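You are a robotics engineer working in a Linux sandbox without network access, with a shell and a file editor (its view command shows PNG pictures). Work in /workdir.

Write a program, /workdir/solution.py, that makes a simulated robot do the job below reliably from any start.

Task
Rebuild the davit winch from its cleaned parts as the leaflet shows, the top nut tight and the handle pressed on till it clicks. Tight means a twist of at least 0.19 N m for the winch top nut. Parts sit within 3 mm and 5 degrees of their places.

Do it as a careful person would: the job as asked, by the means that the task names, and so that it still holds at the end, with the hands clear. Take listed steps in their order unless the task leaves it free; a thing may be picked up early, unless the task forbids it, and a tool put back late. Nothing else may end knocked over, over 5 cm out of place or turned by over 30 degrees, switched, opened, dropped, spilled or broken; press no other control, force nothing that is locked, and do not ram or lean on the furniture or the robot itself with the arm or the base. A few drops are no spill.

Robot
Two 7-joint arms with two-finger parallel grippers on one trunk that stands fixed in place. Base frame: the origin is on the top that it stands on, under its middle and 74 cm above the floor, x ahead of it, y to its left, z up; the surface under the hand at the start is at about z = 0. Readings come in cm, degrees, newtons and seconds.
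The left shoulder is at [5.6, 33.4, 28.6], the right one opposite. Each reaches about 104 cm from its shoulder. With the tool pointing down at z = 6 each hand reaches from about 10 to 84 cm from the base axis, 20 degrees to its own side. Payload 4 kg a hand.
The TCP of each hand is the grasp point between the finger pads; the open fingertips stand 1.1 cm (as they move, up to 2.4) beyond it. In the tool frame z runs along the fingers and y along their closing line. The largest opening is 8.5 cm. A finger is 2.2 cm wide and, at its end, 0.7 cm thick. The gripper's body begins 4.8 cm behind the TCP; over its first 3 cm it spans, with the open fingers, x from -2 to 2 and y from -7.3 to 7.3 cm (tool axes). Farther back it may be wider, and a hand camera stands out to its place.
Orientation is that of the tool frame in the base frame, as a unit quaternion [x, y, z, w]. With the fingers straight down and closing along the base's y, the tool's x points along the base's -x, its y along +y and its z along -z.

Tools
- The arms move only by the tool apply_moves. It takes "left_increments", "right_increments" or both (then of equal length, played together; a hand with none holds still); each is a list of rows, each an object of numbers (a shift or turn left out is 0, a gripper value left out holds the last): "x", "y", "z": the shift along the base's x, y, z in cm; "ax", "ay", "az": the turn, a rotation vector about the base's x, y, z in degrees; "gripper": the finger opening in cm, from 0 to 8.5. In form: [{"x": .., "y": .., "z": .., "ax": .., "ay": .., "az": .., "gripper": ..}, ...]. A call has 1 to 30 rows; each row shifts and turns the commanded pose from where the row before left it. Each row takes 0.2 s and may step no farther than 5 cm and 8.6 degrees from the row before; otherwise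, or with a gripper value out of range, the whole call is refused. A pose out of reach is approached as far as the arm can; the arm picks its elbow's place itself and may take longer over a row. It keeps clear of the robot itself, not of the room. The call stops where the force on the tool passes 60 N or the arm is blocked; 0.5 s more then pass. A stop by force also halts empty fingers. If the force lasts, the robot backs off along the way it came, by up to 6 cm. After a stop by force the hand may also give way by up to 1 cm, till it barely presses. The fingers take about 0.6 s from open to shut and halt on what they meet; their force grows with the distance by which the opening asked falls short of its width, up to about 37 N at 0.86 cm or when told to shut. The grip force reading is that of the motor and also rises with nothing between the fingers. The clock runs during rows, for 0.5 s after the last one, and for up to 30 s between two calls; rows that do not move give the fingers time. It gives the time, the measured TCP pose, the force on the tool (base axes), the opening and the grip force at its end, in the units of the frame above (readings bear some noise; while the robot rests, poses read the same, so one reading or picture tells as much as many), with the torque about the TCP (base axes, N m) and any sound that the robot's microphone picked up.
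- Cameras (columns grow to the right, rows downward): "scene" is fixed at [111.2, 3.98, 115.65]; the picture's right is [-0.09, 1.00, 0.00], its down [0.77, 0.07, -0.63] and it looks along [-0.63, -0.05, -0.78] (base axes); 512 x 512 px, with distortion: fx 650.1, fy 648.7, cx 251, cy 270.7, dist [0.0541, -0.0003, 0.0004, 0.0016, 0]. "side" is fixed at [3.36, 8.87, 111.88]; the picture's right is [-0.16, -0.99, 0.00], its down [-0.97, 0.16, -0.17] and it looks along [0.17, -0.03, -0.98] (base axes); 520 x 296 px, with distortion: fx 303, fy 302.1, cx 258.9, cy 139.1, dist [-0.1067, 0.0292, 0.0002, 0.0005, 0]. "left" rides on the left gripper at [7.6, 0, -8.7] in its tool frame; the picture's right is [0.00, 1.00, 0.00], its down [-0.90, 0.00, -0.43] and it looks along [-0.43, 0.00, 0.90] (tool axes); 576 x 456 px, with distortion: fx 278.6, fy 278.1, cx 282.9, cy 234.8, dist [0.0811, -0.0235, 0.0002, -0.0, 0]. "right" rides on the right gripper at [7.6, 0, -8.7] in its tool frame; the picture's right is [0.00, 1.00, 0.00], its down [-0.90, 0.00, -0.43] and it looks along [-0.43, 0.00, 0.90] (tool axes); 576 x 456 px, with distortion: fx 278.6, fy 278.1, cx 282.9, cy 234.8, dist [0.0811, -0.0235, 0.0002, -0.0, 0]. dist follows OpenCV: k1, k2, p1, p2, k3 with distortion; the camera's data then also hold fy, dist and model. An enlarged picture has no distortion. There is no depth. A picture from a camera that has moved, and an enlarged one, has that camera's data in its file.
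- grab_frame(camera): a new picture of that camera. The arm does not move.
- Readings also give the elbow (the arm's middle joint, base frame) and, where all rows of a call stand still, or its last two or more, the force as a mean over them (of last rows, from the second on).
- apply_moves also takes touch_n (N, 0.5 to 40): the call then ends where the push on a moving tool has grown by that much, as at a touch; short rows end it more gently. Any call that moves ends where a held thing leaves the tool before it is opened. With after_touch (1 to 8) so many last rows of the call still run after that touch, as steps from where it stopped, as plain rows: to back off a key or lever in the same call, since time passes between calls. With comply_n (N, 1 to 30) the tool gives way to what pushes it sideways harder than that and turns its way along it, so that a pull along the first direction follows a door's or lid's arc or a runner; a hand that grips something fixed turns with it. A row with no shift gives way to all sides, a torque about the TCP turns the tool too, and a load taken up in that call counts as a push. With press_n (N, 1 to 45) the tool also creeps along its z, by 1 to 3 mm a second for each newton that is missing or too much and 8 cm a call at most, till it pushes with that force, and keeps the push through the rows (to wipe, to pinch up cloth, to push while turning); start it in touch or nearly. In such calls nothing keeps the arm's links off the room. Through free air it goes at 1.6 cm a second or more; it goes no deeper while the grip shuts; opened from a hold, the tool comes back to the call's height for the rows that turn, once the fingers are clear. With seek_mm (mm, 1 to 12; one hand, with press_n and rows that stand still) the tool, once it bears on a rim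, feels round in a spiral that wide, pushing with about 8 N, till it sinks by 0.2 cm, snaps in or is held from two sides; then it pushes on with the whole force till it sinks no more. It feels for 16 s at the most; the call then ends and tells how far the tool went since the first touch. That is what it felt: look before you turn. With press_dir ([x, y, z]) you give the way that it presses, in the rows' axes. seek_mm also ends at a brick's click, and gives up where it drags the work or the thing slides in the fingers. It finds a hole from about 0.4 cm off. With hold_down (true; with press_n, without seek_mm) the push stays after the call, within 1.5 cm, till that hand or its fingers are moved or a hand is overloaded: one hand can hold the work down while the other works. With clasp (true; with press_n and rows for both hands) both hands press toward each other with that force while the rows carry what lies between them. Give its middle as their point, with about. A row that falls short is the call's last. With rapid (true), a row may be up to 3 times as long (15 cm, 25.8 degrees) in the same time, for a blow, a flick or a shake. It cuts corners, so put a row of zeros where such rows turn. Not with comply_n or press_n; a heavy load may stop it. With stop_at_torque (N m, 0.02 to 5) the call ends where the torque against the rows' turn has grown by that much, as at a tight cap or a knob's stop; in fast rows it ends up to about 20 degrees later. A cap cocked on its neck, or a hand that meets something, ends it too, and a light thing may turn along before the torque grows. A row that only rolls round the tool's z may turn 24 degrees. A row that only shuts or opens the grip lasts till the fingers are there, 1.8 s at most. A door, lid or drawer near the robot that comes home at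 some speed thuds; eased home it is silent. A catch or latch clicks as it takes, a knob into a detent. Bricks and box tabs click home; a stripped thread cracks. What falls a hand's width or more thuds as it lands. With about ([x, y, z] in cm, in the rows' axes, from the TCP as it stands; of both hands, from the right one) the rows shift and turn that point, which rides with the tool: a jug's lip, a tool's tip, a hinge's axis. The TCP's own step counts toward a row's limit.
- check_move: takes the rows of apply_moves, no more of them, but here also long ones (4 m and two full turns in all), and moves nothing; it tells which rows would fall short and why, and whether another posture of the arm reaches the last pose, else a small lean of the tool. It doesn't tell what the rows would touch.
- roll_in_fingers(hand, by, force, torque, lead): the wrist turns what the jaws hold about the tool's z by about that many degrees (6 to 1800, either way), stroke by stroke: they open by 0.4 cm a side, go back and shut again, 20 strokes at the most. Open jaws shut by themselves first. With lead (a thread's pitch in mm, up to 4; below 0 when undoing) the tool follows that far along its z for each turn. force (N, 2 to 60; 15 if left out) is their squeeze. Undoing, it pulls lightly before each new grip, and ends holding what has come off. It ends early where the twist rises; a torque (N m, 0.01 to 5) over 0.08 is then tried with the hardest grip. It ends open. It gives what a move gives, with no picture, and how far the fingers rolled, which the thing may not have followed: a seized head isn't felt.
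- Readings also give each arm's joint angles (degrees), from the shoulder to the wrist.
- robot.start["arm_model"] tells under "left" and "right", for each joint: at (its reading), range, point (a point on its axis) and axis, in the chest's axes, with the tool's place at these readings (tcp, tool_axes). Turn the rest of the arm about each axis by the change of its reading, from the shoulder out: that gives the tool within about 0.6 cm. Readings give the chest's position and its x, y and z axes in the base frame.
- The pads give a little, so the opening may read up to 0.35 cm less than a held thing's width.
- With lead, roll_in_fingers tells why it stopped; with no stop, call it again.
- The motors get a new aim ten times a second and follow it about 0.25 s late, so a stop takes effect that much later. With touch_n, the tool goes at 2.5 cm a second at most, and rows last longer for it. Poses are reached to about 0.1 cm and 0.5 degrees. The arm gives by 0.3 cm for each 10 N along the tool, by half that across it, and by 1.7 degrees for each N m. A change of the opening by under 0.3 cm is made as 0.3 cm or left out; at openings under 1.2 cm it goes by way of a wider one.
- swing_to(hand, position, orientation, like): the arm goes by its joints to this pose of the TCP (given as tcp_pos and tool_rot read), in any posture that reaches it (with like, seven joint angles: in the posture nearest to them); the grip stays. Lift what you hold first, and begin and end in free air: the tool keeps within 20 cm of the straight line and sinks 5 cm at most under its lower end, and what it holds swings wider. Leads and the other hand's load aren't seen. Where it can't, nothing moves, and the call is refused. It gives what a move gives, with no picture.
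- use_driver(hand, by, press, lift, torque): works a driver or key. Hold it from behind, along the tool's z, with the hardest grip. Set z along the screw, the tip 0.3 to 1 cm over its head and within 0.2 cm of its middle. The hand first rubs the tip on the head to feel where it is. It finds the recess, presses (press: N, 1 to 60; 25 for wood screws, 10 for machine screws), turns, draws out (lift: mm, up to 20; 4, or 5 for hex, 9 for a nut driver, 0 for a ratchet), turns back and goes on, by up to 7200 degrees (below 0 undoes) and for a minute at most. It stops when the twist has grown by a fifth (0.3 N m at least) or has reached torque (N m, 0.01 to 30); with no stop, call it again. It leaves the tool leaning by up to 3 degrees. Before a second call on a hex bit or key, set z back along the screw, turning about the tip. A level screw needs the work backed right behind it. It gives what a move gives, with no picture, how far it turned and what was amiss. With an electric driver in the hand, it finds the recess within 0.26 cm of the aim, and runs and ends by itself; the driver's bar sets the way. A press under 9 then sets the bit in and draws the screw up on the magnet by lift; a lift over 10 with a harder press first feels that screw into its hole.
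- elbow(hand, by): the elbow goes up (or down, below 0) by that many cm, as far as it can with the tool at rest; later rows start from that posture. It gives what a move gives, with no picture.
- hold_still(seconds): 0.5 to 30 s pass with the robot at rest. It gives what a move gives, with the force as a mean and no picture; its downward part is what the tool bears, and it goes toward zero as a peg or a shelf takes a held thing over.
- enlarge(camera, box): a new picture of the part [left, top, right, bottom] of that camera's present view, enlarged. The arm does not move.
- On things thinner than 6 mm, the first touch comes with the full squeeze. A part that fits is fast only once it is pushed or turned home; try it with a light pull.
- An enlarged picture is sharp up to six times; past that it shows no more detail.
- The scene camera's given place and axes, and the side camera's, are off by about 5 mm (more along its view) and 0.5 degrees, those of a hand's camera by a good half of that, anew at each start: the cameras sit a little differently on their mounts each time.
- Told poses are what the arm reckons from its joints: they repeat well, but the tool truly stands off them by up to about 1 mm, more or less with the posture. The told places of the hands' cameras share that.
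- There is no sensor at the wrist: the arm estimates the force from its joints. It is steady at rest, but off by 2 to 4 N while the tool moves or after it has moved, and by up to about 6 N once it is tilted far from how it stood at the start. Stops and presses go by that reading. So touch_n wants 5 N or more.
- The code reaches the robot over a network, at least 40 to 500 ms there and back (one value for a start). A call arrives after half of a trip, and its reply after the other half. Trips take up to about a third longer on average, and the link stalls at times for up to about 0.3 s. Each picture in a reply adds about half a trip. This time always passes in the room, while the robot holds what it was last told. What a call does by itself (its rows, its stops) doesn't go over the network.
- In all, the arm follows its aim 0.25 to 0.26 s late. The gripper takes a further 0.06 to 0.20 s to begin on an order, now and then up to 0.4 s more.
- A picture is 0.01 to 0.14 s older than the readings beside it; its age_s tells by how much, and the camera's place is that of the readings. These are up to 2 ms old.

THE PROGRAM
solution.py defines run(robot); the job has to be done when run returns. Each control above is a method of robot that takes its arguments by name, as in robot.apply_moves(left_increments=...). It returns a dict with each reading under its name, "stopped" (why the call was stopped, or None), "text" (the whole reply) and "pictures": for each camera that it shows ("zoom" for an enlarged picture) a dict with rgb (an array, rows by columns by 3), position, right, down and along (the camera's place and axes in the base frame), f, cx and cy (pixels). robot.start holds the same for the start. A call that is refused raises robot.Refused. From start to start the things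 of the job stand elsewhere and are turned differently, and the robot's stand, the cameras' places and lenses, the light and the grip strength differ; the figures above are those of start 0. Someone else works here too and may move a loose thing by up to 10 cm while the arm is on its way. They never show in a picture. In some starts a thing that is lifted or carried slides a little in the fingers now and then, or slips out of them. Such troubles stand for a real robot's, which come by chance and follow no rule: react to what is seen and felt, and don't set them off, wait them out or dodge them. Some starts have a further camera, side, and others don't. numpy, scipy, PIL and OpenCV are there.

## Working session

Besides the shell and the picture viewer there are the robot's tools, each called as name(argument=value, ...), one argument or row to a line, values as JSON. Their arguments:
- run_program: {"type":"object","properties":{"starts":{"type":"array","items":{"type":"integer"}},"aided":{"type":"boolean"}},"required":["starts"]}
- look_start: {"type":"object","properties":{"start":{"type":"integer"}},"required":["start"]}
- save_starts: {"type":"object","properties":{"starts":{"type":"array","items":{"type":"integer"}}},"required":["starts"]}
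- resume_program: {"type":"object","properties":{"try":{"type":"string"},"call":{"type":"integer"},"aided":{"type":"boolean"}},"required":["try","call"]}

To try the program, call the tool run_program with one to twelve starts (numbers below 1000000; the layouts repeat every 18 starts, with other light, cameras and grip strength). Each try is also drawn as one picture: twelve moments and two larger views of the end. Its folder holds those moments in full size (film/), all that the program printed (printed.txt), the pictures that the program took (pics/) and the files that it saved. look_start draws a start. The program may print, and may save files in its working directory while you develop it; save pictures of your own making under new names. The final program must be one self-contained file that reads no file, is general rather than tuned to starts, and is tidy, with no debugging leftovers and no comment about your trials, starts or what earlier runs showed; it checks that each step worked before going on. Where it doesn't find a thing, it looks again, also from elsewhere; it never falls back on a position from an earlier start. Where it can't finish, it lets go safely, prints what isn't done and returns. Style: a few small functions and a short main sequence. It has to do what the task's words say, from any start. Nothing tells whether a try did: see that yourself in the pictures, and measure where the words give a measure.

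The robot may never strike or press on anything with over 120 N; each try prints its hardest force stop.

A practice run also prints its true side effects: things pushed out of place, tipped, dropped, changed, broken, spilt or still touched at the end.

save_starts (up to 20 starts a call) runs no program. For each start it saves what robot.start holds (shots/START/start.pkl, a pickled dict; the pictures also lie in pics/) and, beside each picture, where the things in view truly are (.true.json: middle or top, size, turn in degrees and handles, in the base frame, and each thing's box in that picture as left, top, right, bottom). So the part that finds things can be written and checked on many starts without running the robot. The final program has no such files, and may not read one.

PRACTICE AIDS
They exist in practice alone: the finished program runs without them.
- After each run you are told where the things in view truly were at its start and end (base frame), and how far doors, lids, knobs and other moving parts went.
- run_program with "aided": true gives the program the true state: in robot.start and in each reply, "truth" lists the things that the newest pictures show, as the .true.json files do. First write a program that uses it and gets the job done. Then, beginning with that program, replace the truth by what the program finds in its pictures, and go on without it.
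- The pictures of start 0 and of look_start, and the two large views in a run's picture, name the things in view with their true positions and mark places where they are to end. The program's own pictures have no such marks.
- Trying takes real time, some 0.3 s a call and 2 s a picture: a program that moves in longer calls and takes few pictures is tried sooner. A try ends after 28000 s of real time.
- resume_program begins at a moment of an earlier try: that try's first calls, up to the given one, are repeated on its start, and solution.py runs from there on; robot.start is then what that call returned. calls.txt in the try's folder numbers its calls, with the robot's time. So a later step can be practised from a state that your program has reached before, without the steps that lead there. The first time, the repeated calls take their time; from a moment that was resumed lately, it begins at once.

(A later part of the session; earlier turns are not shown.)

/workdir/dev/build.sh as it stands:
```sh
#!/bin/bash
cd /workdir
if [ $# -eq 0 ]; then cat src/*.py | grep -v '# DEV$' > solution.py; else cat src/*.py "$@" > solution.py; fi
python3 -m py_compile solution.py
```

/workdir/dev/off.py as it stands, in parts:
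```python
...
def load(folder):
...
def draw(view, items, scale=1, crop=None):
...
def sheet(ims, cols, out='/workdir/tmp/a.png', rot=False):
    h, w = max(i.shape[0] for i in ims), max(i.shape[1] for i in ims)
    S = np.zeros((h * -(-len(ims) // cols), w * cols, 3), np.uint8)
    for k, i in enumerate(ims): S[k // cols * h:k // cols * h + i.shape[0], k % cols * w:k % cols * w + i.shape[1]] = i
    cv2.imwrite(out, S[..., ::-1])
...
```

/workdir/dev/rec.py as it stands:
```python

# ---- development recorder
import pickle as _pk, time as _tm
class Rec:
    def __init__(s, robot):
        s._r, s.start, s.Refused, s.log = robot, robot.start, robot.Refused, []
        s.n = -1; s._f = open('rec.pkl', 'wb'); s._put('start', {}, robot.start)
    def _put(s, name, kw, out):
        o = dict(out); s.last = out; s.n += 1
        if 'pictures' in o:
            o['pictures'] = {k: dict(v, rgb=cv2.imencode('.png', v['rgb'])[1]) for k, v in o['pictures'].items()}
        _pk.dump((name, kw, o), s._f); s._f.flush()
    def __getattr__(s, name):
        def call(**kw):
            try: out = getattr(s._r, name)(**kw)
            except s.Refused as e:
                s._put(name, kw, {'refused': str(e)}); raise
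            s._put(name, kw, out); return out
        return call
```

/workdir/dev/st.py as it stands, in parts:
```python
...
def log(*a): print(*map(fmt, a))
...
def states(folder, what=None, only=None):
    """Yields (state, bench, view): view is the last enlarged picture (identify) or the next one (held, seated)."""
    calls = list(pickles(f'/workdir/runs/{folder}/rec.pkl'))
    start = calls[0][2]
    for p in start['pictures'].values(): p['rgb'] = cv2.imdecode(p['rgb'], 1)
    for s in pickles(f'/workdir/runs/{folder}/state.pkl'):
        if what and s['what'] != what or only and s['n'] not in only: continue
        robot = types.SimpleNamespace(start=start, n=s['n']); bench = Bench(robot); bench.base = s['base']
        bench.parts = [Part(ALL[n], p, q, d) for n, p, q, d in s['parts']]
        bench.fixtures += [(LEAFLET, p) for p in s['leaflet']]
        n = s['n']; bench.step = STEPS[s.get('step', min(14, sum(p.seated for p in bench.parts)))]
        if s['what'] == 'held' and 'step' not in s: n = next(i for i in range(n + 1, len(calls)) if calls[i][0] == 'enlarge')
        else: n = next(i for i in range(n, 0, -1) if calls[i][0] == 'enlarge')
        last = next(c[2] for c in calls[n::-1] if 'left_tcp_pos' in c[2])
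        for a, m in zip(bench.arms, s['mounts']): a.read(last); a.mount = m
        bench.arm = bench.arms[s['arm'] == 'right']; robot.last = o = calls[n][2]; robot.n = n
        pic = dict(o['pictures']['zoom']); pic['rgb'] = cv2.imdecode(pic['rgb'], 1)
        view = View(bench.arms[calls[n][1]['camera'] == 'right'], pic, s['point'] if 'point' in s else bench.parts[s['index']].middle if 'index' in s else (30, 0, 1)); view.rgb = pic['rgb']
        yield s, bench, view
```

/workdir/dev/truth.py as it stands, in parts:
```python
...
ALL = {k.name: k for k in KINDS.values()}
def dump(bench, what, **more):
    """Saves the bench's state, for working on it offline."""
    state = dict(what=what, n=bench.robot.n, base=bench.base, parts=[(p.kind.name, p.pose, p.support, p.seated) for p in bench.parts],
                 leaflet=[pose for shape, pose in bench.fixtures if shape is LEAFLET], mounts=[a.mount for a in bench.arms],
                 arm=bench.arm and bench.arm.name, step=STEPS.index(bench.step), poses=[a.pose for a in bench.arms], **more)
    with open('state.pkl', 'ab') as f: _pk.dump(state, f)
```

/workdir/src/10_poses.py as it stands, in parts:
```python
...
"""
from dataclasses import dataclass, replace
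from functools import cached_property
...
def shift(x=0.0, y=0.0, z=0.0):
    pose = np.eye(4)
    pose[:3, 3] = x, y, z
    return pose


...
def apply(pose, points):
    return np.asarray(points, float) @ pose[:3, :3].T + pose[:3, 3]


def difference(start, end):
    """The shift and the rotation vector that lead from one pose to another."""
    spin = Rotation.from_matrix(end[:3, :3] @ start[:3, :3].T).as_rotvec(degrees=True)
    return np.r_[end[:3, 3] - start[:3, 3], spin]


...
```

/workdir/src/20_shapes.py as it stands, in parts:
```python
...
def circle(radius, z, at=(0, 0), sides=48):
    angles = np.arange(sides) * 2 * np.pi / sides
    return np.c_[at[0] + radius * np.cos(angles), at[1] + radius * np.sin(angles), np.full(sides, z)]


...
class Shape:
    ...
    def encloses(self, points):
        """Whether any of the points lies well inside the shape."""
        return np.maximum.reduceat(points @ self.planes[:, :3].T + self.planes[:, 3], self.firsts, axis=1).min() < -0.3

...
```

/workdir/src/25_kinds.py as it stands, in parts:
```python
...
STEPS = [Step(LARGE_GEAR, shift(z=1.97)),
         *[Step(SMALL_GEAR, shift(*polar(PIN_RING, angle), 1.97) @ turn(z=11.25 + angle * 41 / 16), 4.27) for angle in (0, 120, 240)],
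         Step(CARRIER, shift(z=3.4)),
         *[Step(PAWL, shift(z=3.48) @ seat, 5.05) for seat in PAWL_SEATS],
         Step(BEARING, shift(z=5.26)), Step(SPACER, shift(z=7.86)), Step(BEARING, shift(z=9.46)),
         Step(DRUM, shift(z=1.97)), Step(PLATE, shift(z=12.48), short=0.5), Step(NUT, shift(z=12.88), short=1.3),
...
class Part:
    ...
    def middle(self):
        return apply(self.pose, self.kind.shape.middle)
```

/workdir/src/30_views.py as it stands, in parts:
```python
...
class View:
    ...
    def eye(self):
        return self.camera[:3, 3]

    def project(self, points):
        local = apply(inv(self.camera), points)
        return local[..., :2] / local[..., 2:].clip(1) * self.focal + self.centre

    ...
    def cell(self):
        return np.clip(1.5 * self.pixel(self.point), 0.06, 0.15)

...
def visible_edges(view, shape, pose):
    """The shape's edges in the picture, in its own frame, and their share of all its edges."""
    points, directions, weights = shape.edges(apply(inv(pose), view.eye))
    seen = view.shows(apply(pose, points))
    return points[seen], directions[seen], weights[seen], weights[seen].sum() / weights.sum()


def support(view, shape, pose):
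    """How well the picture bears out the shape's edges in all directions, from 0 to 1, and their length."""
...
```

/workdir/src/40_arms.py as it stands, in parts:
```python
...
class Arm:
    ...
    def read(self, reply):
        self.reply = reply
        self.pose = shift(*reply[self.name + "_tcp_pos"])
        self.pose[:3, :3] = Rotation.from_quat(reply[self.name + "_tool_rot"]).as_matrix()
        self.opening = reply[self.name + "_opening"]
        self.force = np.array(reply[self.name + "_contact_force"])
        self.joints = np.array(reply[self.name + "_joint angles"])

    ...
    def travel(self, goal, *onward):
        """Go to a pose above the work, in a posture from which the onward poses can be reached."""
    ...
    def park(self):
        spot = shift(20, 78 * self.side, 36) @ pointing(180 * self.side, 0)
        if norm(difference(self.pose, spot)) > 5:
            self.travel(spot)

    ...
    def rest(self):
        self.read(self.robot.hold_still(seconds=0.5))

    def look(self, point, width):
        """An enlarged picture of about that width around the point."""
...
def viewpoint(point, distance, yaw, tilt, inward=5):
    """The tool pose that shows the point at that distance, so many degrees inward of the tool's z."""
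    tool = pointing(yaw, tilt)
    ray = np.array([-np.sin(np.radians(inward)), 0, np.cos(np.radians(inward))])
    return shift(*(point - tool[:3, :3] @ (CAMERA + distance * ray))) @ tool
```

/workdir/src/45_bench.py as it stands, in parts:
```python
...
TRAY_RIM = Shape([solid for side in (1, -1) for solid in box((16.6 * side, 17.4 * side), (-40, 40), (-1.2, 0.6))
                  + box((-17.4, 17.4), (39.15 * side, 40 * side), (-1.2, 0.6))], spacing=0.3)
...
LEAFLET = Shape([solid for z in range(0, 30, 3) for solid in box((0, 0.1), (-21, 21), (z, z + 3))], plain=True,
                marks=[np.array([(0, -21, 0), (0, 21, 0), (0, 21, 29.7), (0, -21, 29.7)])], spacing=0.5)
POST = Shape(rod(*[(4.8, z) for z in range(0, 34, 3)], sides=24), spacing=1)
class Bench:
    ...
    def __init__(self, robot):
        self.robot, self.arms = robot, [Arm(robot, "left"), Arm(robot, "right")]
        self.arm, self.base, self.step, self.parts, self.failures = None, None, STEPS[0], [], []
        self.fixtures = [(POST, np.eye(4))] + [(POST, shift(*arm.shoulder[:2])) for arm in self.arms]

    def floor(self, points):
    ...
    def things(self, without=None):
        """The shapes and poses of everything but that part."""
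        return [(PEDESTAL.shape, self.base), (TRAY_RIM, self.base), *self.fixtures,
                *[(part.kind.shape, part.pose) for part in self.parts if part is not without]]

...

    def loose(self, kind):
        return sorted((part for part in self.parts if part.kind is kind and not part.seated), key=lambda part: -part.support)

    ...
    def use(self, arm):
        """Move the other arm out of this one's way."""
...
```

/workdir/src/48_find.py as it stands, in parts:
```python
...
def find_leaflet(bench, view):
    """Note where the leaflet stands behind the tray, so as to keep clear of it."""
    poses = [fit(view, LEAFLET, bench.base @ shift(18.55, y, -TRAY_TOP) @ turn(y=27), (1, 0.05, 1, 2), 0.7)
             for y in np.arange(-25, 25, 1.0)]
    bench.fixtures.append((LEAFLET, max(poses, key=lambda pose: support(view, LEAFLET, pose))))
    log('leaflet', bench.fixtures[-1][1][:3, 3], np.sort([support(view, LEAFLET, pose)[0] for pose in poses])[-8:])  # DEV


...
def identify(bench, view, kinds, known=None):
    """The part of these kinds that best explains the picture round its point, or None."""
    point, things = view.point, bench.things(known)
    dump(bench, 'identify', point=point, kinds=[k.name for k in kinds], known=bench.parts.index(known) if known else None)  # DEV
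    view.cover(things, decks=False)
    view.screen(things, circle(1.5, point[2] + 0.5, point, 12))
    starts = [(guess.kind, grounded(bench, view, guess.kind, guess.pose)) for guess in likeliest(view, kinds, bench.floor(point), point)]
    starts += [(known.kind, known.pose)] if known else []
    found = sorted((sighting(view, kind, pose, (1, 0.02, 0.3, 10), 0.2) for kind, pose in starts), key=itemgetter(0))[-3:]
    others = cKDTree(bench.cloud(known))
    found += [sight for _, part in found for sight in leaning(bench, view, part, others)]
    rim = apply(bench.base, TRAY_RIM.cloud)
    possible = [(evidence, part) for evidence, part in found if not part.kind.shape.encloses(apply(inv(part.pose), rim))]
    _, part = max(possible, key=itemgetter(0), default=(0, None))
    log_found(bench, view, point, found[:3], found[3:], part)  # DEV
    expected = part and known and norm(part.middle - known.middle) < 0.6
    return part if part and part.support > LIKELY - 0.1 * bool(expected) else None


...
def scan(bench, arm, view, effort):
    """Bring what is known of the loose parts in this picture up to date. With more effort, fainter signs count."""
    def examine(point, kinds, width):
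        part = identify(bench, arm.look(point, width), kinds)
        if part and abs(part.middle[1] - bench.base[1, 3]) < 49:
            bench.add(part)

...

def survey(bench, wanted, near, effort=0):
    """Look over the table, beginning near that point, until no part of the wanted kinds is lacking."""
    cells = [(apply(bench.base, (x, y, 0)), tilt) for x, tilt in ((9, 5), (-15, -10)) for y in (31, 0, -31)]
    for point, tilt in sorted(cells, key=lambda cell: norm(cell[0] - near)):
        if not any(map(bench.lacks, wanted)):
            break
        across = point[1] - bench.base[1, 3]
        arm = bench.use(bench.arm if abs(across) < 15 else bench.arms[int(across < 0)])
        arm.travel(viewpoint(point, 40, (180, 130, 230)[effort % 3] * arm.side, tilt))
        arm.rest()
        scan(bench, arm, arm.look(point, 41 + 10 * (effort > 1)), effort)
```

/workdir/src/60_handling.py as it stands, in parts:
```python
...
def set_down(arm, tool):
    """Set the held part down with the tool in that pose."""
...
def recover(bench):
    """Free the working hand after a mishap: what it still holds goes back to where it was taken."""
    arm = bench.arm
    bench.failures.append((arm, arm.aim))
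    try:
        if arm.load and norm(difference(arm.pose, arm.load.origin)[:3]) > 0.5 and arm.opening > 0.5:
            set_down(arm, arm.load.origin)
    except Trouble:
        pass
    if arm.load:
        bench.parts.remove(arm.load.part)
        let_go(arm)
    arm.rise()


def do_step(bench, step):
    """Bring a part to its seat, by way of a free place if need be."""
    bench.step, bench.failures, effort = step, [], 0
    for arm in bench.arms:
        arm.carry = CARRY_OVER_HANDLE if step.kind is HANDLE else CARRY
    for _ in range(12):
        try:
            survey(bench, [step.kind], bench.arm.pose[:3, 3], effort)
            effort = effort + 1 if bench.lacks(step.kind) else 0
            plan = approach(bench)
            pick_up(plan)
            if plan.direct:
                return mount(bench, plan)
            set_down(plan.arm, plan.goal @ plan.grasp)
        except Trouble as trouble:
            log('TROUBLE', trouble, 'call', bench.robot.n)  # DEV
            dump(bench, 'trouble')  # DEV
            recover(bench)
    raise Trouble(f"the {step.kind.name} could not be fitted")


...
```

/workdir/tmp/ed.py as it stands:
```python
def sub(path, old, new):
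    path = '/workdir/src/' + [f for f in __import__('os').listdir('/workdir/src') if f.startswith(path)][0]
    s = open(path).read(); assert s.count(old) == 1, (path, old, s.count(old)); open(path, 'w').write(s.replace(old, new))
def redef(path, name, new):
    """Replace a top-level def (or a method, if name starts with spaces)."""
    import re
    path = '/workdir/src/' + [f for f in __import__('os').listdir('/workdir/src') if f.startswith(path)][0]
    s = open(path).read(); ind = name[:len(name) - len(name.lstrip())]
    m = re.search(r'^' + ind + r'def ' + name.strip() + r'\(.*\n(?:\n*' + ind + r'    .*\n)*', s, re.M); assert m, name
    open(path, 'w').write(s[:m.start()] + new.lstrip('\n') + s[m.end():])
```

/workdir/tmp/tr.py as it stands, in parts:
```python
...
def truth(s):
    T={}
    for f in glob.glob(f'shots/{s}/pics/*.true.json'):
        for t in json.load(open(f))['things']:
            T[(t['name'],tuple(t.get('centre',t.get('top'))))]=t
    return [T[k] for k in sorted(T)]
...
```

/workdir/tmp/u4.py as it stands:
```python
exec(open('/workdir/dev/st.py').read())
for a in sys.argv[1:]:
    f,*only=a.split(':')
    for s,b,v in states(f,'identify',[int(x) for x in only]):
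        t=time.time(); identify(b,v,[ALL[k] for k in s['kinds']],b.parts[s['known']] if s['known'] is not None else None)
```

View /workdir/tmp/a.png

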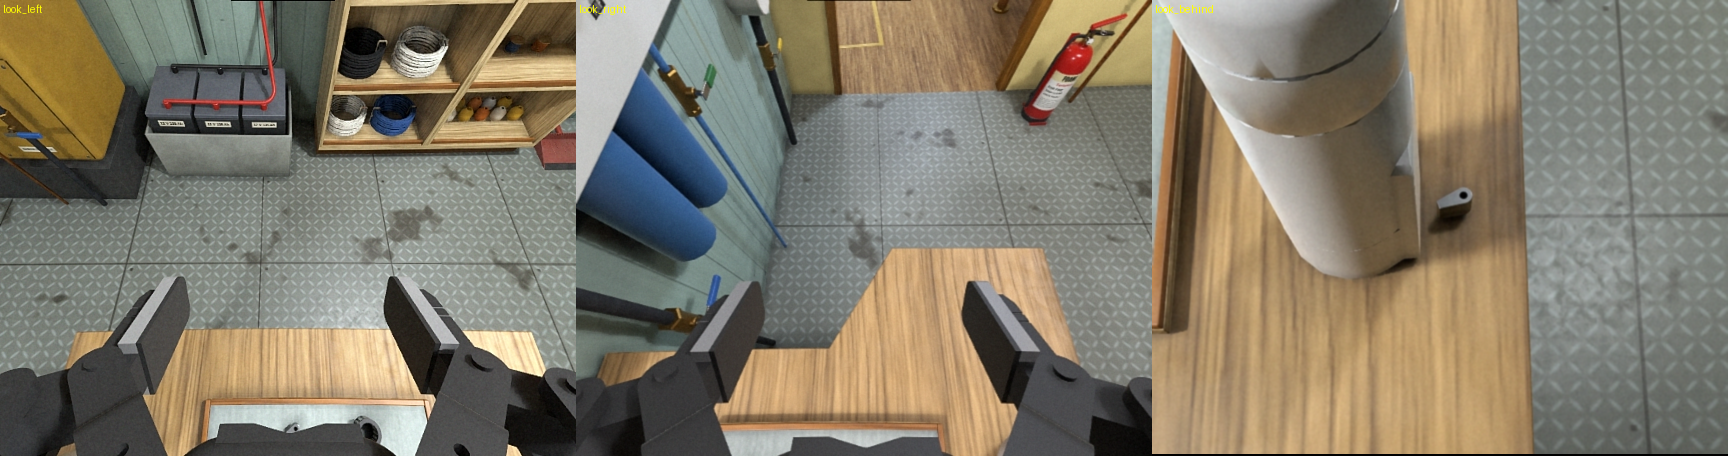

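```bash
cd /workdir && python3 - <<'E'
exec(open('tmp/ed.py').read())
redef('48','survey','''
def survey(bench, wanted, near, effort=0):
    """Look over the table, beginning near that point, until no part of the wanted kinds is lacking.

    With more effort the views come from other sides, and take in the table behind the arms.
    """
    cells = [(apply(bench.base, (x, y, 0)), (180, 130, 230)[effort % 3], tilt)
             for x, tilt in ((9, 5), (-15, -10)) for y in (31, 0, -31)]
    cells += [(arm.shoulder * (0.5, 1, 0), 90, 35) for arm in bench.arms if effort]
    for point, yaw, tilt in sorted(cells, key=lambda cell: norm(cell[0] - near)):
        if not any(map(bench.lacks, wanted)):
            break
        across = point[1] - bench.base[1, 3]
        arm = bench.use(bench.arm if abs(across) < 15 else bench.arms[int(across < 0)])
        arm.travel(viewpoint(point, 40, yaw * arm.side, tilt))
        arm.rest()
        scan(bench, arm, arm.look(point, 41 + 10 * (effort > 1)), effort)
''')
sub('60','''    for arm in bench.arms:
        arm.park()
''','''    for arm in bench.arms:
        with suppress(Trouble):
            arm.park()
''')
sub('60','''    try:
        if arm.load and norm(difference(arm.pose, arm.load.origin)[:3]) > 0.5 and arm.opening > 0.5:
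            set_down(arm, arm.load.origin)
    except Trouble:
        pass
''','''    if arm.load and norm(difference(arm.pose, arm.load.origin)[:3]) > 0.5 and arm.opening > 0.5:
        with suppress(Trouble):
            set_down(arm, arm.load.origin)
''')
sub('10','from dataclasses','from contextlib import suppress\nfrom dataclasses')
E
cat dev/off.py | head -40; export OMP_NUM_THREADS=1; python3 -m cProfile -s cumtime tmp/u4.py 014_start22:34:45:47:49 014_start28:75 014_start29:72 2>&1 | cut -c1-170 | head -50
```

```text
# offline harness: load the sources and a recording
import glob, pickle, sys, time, types
exec(''.join(open(f).read() for f in sorted(glob.glob('/workdir/src/*.py'))))
def stream(path):
    out = []
    with open(path, 'rb') as f:
        while True:
            try: name, kw, o = pickle.load(f)
            except EOFError: return out
            for p in o.get('pictures', {}).values(): p['rgb'] = cv2.imdecode(p['rgb'], 1)
            out.append((name, kw, o))
def load(folder):
    log = stream(glob.glob(f'/workdir/runs/{folder}*/rec.pkl')[0])
    robot = types.SimpleNamespace(start=log[0][2])
    arms = {n: Arm(robot, n) for n in ('left', 'right')}
    views = []
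    for i, (name, kw, o) in enumerate(log):
        if 'left_tcp_pos' in o:
            for a in arms.values(): a.read(o)
        if name == 'enlarge' and 'pictures' in o and kw['camera'] in arms:
            v = View(arms[kw['camera']], o['pictures']['zoom']); v.rgb = o['pictures']['zoom']['rgb']; v.truth = o.get('truth', []); v.n = i
            views.append(v)
    return log, arms, views
def draw(view, items, scale=1, crop=None):
    im = cv2.resize(view.rgb, None, fx=scale, fy=scale, interpolation=cv2.INTER_CUBIC)
    for shape, pose, *label in items:
        p = visible_edges(view, shape, pose)[0]
        if not len(p): continue
        px = (view.project(apply(pose, p)) + .5) * scale - .5
        for u, v in px: cv2.circle(im, (int(round(u)), int(round(v))), 0, (0, 255, 0), -1)
        if label: cv2.putText(im, label[0], (int(px[:, 0].min()), int(px[:, 1].min()) - 2), 0, .4, (255, 255, 0), 1)
    return im
def sheet(ims, cols, out='/workdir/tmp/a.png', rot=False):
    h, w = max(i.shape[0] for i in ims), max(i.shape[1] for i in ims)
    S = np.zeros((h * -(-len(ims) // cols), w * cols, 3), np.uint8)
    for k, i in enumerate(ims): S[k // cols * h:k // cols * h + i.shape[0], k % cols * w:k % cols * w + i.shape[1]] = i
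    cv2.imwrite(out, S[..., ::-1])
np.set_printoptions(precision=3, suppress=True, linewidth=170)
  found 34 bearing 0.47 [41.56 39.39  2.68] lean 9 yaw 1 true bearing off [-0.04 -0.01 -0.02] tilt 9 yaw -149.0 | spacerL:0.9/0.27 spacer:1.3/0.24 bearing:4.0/0.37 lean 6
  found 45 pawl 0.70 [15.65 37.98  0.48] lean 90 yaw -157 true pawl off [-0.05 -0.02 -0.02] tilt 90 yaw -68.0 | pawl:0.9/0.28 pawlL:1.9/0.43 pawlL:3.5/0.70 lean 3.23
  found 47 small gear 0.59 [25.78 39.89  2.17] lean 13 yaw 13 true small gear off [-0.12 -0.11 -0.03] tilt 14 yaw 163.0 | spacerL:-0.1/0.20 pawl:0.0/0.20 small g:4.0/0.43
  found 49 pawl 0.60 [20.15 26.56  1.9 ] lean 0 yaw 48 true pawl off [-0.05 -0.04  0.  ] tilt 0 yaw 47.0 | pawlL:0.8/0.28 pawlL:1.1/0.33 pawl:4.3/0.60 lean 3.94
  found 75 spacer 0.62 [ 53.85 -14.6    1.81] lean 102 yaw 90 true drum off [10.75 -2.   -4.59] tilt 0 yaw -90.0 | bearingL:1.9/0.34 spacerL:2.3/0.35 spacerL:3.1/0.41 lea
  found 72 pawl 0.50 [ 53.66 -24.9    0.66] lean 102 yaw 113 true top nut off [-1.64  5.9   0.06] tilt 0 yaw 51.0 | pawlL:0.4/0.24 spacerL:0.8/0.25 pawlL:1.5/0.38 lean 2.
         5589020 function calls (5572779 primitive calls) in 25.921 seconds

   Ordered by: cumulative time

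   ncalls  tottime  percall  cumtime  percall filename:lineno(function)
    519/1    0.031    0.000   25.923   25.923 {built-in method builtins.exec}
        1    0.018    0.018   25.923   25.923 u4.py:1(<module>)
        6    0.008    0.001   24.918    4.153 <string>:899(identify)
      357    0.003    0.000   12.906    0.036 <string>:859(sighting)
      357    0.461    0.001   11.827    0.033 <string>:471(fit)
        6    0.003    0.000   11.819    1.970 <string>:892(likeliest)
       90    0.108    0.001   11.816    0.131 <string>:511(search)
     2694    1.675    0.001   11.322    0.004 <string>:496(edge_scores)
     4122    0.388    0.000   10.394    0.003 <string>:170(edges)
     5876    5.105    0.001   10.143    0.002 <string>:152(hides)
      883    0.003    0.000    8.542    0.010 {built-in method builtins.sorted}
      183    0.000    0.000    8.539    0.047 <string>:907(<genexpr>)
     2856    1.487    0.001    5.051    0.002 <string>:432(edges_near)
       18    0.023    0.001    4.425    0.246 <string>:879(leaning)
   147700    3.705    0.000    3.705    0.000 {method 'reduce' of 'numpy.ufunc' objects}
    22084    0.471    0.000    2.911    0.000 _linalg.py:2623(norm)
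     1428    0.027    0.000    2.851    0.002 <string>:452(visible_edges)
    12570    0.542    0.000    2.209    0.000 <string>:163(<genexpr>)
    11864    2.207    0.000    2.207    0.000 {method 'reduceat' of 'numpy.ufunc' objects}
    60841    0.530    0.000    1.963    0.000 <string>:369(project)
    11424    0.650    0.000    1.592    0.000 <string>:440(<genexpr>)
       71    0.002    0.000    1.257    0.018 __init__.py:1(<module>)
      357    0.013    0.000    1.075    0.003 <string>:459(support)
    59976    0.341    0.000    1.052    0.000 <string>:54(nudge)
    69666    0.444    0.000    0.971    0.000 _linalg.py:557(inv)
     8634    0.013    0.000    0.970    0.000 <string>:389(sample)
     8700    0.888    0.000    0.888    0.000 {remap}
     7497    0.261    0.000    0.846    0.000 <string>:48(difference)
   269400    0.283    0.000    0.795    0.000 <string>:421(edge_map)
    62967    0.223    0.000    0.791    0.000 <string>:37(turn)
   131396    0.729    0.000    0.760    0.000 <string>:44(apply)
     5973    0.008    0.000    0.691    0.000 {method 'mean' of 'numpy.ndarray' objects}
     5973    0.097    0.000    0.683    0.000 _methods.py:117(_mean)
    75224    0.040    0.000    0.596    0.000 {method 'sum' of 'numpy.ndarray' objects}
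     1428    0.023    0.000    0.557    0.000 <string>:382(shows)
    75224    0.026    0.000    0.556    0.000 _methods.py:49(_sum)
        1    0.000    0.000    0.511    0.511 <string>:1(<module>)
        9    0.002    0.000    0.475    0.053 <string>:10(states)
    33310    0.470    0.000    0.470    0.000 {built-in method builtins.abs}
```

```bash
cd /workdir && python3 - <<'E'
exec(open('tmp/ed.py').read())
sub('48','''    rim = apply(bench.base, TRAY_RIM.cloud)
    possible = [(evidence, part) for evidence, part in found if not part.kind.shape.encloses(apply(inv(part.pose), rim))]
''','''    fixed = np.vstack([apply(pose, shape.cloud) for shape, pose in bench.fixtures + [(TRAY_RIM, bench.base)]])
    possible = [(evidence, part) for evidence, part in found if not part.kind.shape.encloses(apply(inv(part.pose), fixed))]
''')
E
export OMP_NUM_THREADS=1; python3 tmp/u4.py 014_start22:34:47 014_start28:75 014_start29:72 2>&1 | cut -c1-170; dev/build.sh dev/rec.py dev/truth.py
```

```text
  found 34 bearing 0.47 [41.56 39.39  2.68] lean 9 yaw 1 true bearing off [-0.04 -0.01 -0.02] tilt 9 yaw -149.0 | spacerL:0.9/0.27 spacer:1.3/0.24 bearing:4.0/0.37 lean 6
  found 47 small gear 0.59 [25.78 39.89  2.17] lean 13 yaw 13 true small gear off [-0.12 -0.11 -0.03] tilt 14 yaw 163.0 | spacerL:-0.1/0.20 pawl:0.0/0.20 small g:4.0/0.43
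  found 75 spacer 0.62 [ 53.85 -14.6    1.81] lean 102 yaw 90 true drum off [10.75 -2.   -4.59] tilt 0 yaw -90.0 | bearingL:1.9/0.34 spacerL:2.3/0.35 spacerL:3.1/0.41 lea
  found 72 pawl 0.40 [ 53.82 -24.81   0.56] lean 78 yaw -138 true top nut off [-1.48  5.99 -0.04] tilt 0 yaw 51.0 | pawlL:0.4/0.24 spacerL:0.8/0.25 pawlL:1.5/0.38 lean 2.
```

```bash
cd /workdir && cat > tmp/v1.py <<'E'
exec(open('/workdir/dev/st.py').read())
ims=[]
for a in sys.argv[1:]:
    f,*only=a.split(':')
    for s,b,v in states(f,'identify',[int(x) for x in only]):
        p=identify(b,v,[ALL[k] for k in s['kinds']],b.parts[s['known']] if s['known'] is not None else None)
        print(b.base[:3,3], s['leaflet'][0][:3,3], p and visible_edges(v,p.kind.shape,p.pose)[3], p and support(v,p.kind.shape,p.pose))
        im=draw(v,[(p.kind.shape,p.pose)] if p else [])
        for sh,po in b.fixtures[3:]:
            for u,w in v.project(apply(po,sh.points)): cv2.circle(im,(int(u),int(w)),1,(255,0,255),-1)
        ims.append(im)
sheet(ims,3)
E
OMP_NUM_THREADS=1 python3 tmp/v1.py 014_start28:75 014_start29:72 | cut -c1-170
```

```text
  found 75 spacer 0.62 [ 53.85 -14.6    1.81] lean 102 yaw 90 true drum off [10.75 -2.   -4.59] tilt 0 yaw -90.0 | bearingL:1.9/0.34 spacerL:2.3/0.35 spacerL:3.1/0.41 lea
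[35.52  6.44  1.2 ] [54.11  5.78 -0.01] 1.0 (np.float64(0.6838644619587916), np.float64(12.102691508085154))
  found 72 pawl 0.40 [ 53.82 -24.81   0.56] lean 78 yaw -138 true top nut off [-1.48  5.99 -0.04] tilt 0 yaw 51.0 | pawlL:0.4/0.24 spacerL:0.8/0.25 pawlL:1.5/0.38 lean 2.
[35.04 -5.02  1.2 ] [53.46 -4.93  0.02] 0.8754179879320992 (np.float64(0.4469547673690667), np.float64(8.52613715748846))
```

View /workdir/tmp/a.png

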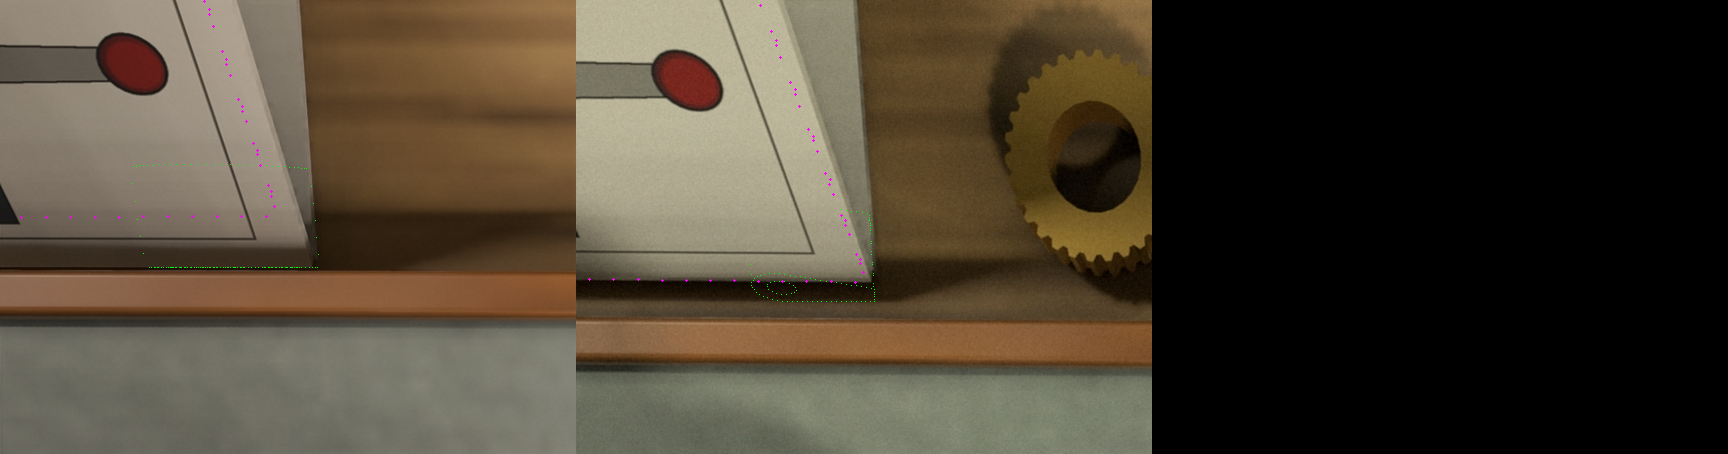

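```bash
cd /workdir && python3 - <<'E'
exec(open('tmp/ed.py').read())
sub('48','''    fixed = np.vstack([apply(pose, shape.cloud) for shape, pose in bench.fixtures + [(TRAY_RIM, bench.base)]])
    possible = [(evidence, part) for evidence, part in found if not part.kind.shape.encloses(apply(inv(part.pose), fixed))]
    _, part = max(possible, key=itemgetter(0), default=(0, None))
''','''    _, part = max((sight for sight in found if bench.has_room(sight[1])), key=itemgetter(0), default=(0, None))
''')
sub('48','''        if part and abs(part.middle[1] - bench.base[1, 3]) < 49:
''','''        if part:
''')
sub('48','''    bench.fixtures.append((LEAFLET, max(poses, key=lambda pose: support(view, LEAFLET, pose))))
    log('leaflet', bench.fixtures[-1][1][:3, 3],''','''    bench.leaflet = max(poses, key=lambda pose: support(view, LEAFLET, pose))
    log('leaflet', bench.leaflet[:3, 3],''')
sub('45','''        self.arm, self.base, self.step, self.parts, self.failures = None, None, STEPS[0], [], []
        self.fixtures = [(POST, np.eye(4))] + [(POST, shift(*arm.shoulder[:2])) for arm in self.arms]
''','''        self.arm, self.base, self.leaflet, self.step, self.parts, self.failures = None, None, None, STEPS[0], [], []
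        self.posts = [(POST, np.eye(4))] + [(POST, shift(*arm.shoulder[:2])) for arm in self.arms]
''')
sub('45','(TRAY_RIM, self.base), *self.fixtures,','(TRAY_RIM, self.base), (LEAFLET, self.leaflet), *self.posts,')
sub('45','''    def loose(self''','''    def has_room(self, part):
        """Whether the part can be there: on the table, not through the tray's rim and not under the leaflet."""
        x, y, _ = apply(inv(self.leaflet), part.middle)
        return (abs(part.middle[1] - self.base[1, 3]) < 52 and (x < -2 or abs(y) > 22)
                and not part.kind.shape.encloses(apply(inv(part.pose) @ self.base, TRAY_RIM.cloud)))

    def loose(self''')
s=open('dev/truth.py').read().replace("leaflet=[pose for shape, pose in bench.fixtures if shape is LEAFLET]","leaflet=[bench.leaflet]"); open('dev/truth.py','w').write(s)
s=open('dev/st.py').read().replace("bench.fixtures += [(LEAFLET, p) for p in s['leaflet']]","bench.leaflet = s['leaflet'][0]"); open('dev/st.py','w').write(s)
E
grep -n fixtures src/* tmp/t4.py dev/*; export OMP_NUM_THREADS=1; python3 tmp/u4.py 014_start22:34:47 014_start28:75 014_start29:72 2>&1 | cut -c1-170; dev/build.sh dev/rec.py dev/truth.py
```

```text
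tmp/t4.py:13:    b.base = shift(*ped[0], 1.2); b.fixtures.append((LEAFLET, shift(ped[0][0] + 18.55, LEAF.get(s, ped[0][1] * 0.5), 0) @ turn(y=27)))
  found 34 bearing 0.47 [41.56 39.39  2.68] lean 9 yaw 1 true bearing off [-0.04 -0.01 -0.02] tilt 9 yaw -149.0 | spacerL:0.9/0.27 spacer:1.3/0.24 bearing:4.0/0.37 lean 6
  found 47 small gear 0.59 [25.78 39.89  2.17] lean 13 yaw 13 true small gear off [-0.12 -0.11 -0.03] tilt 14 yaw 163.0 | spacerL:-0.1/0.20 pawl:0.0/0.20 small g:4.0/0.43
  found nothing [ 53.56 -15.9    2.2 ]
  reject 72 pawl 0.38 [ 54.37 -27.43   0.9 ] lean 102 yaw 156 true top nut off [-0.93  3.37  0.3 ] tilt 0 yaw 51.0 | pawlL:0.4/0.24 spacerL:0.8/0.25 pawlL:1.5/0.38 lean 2
```

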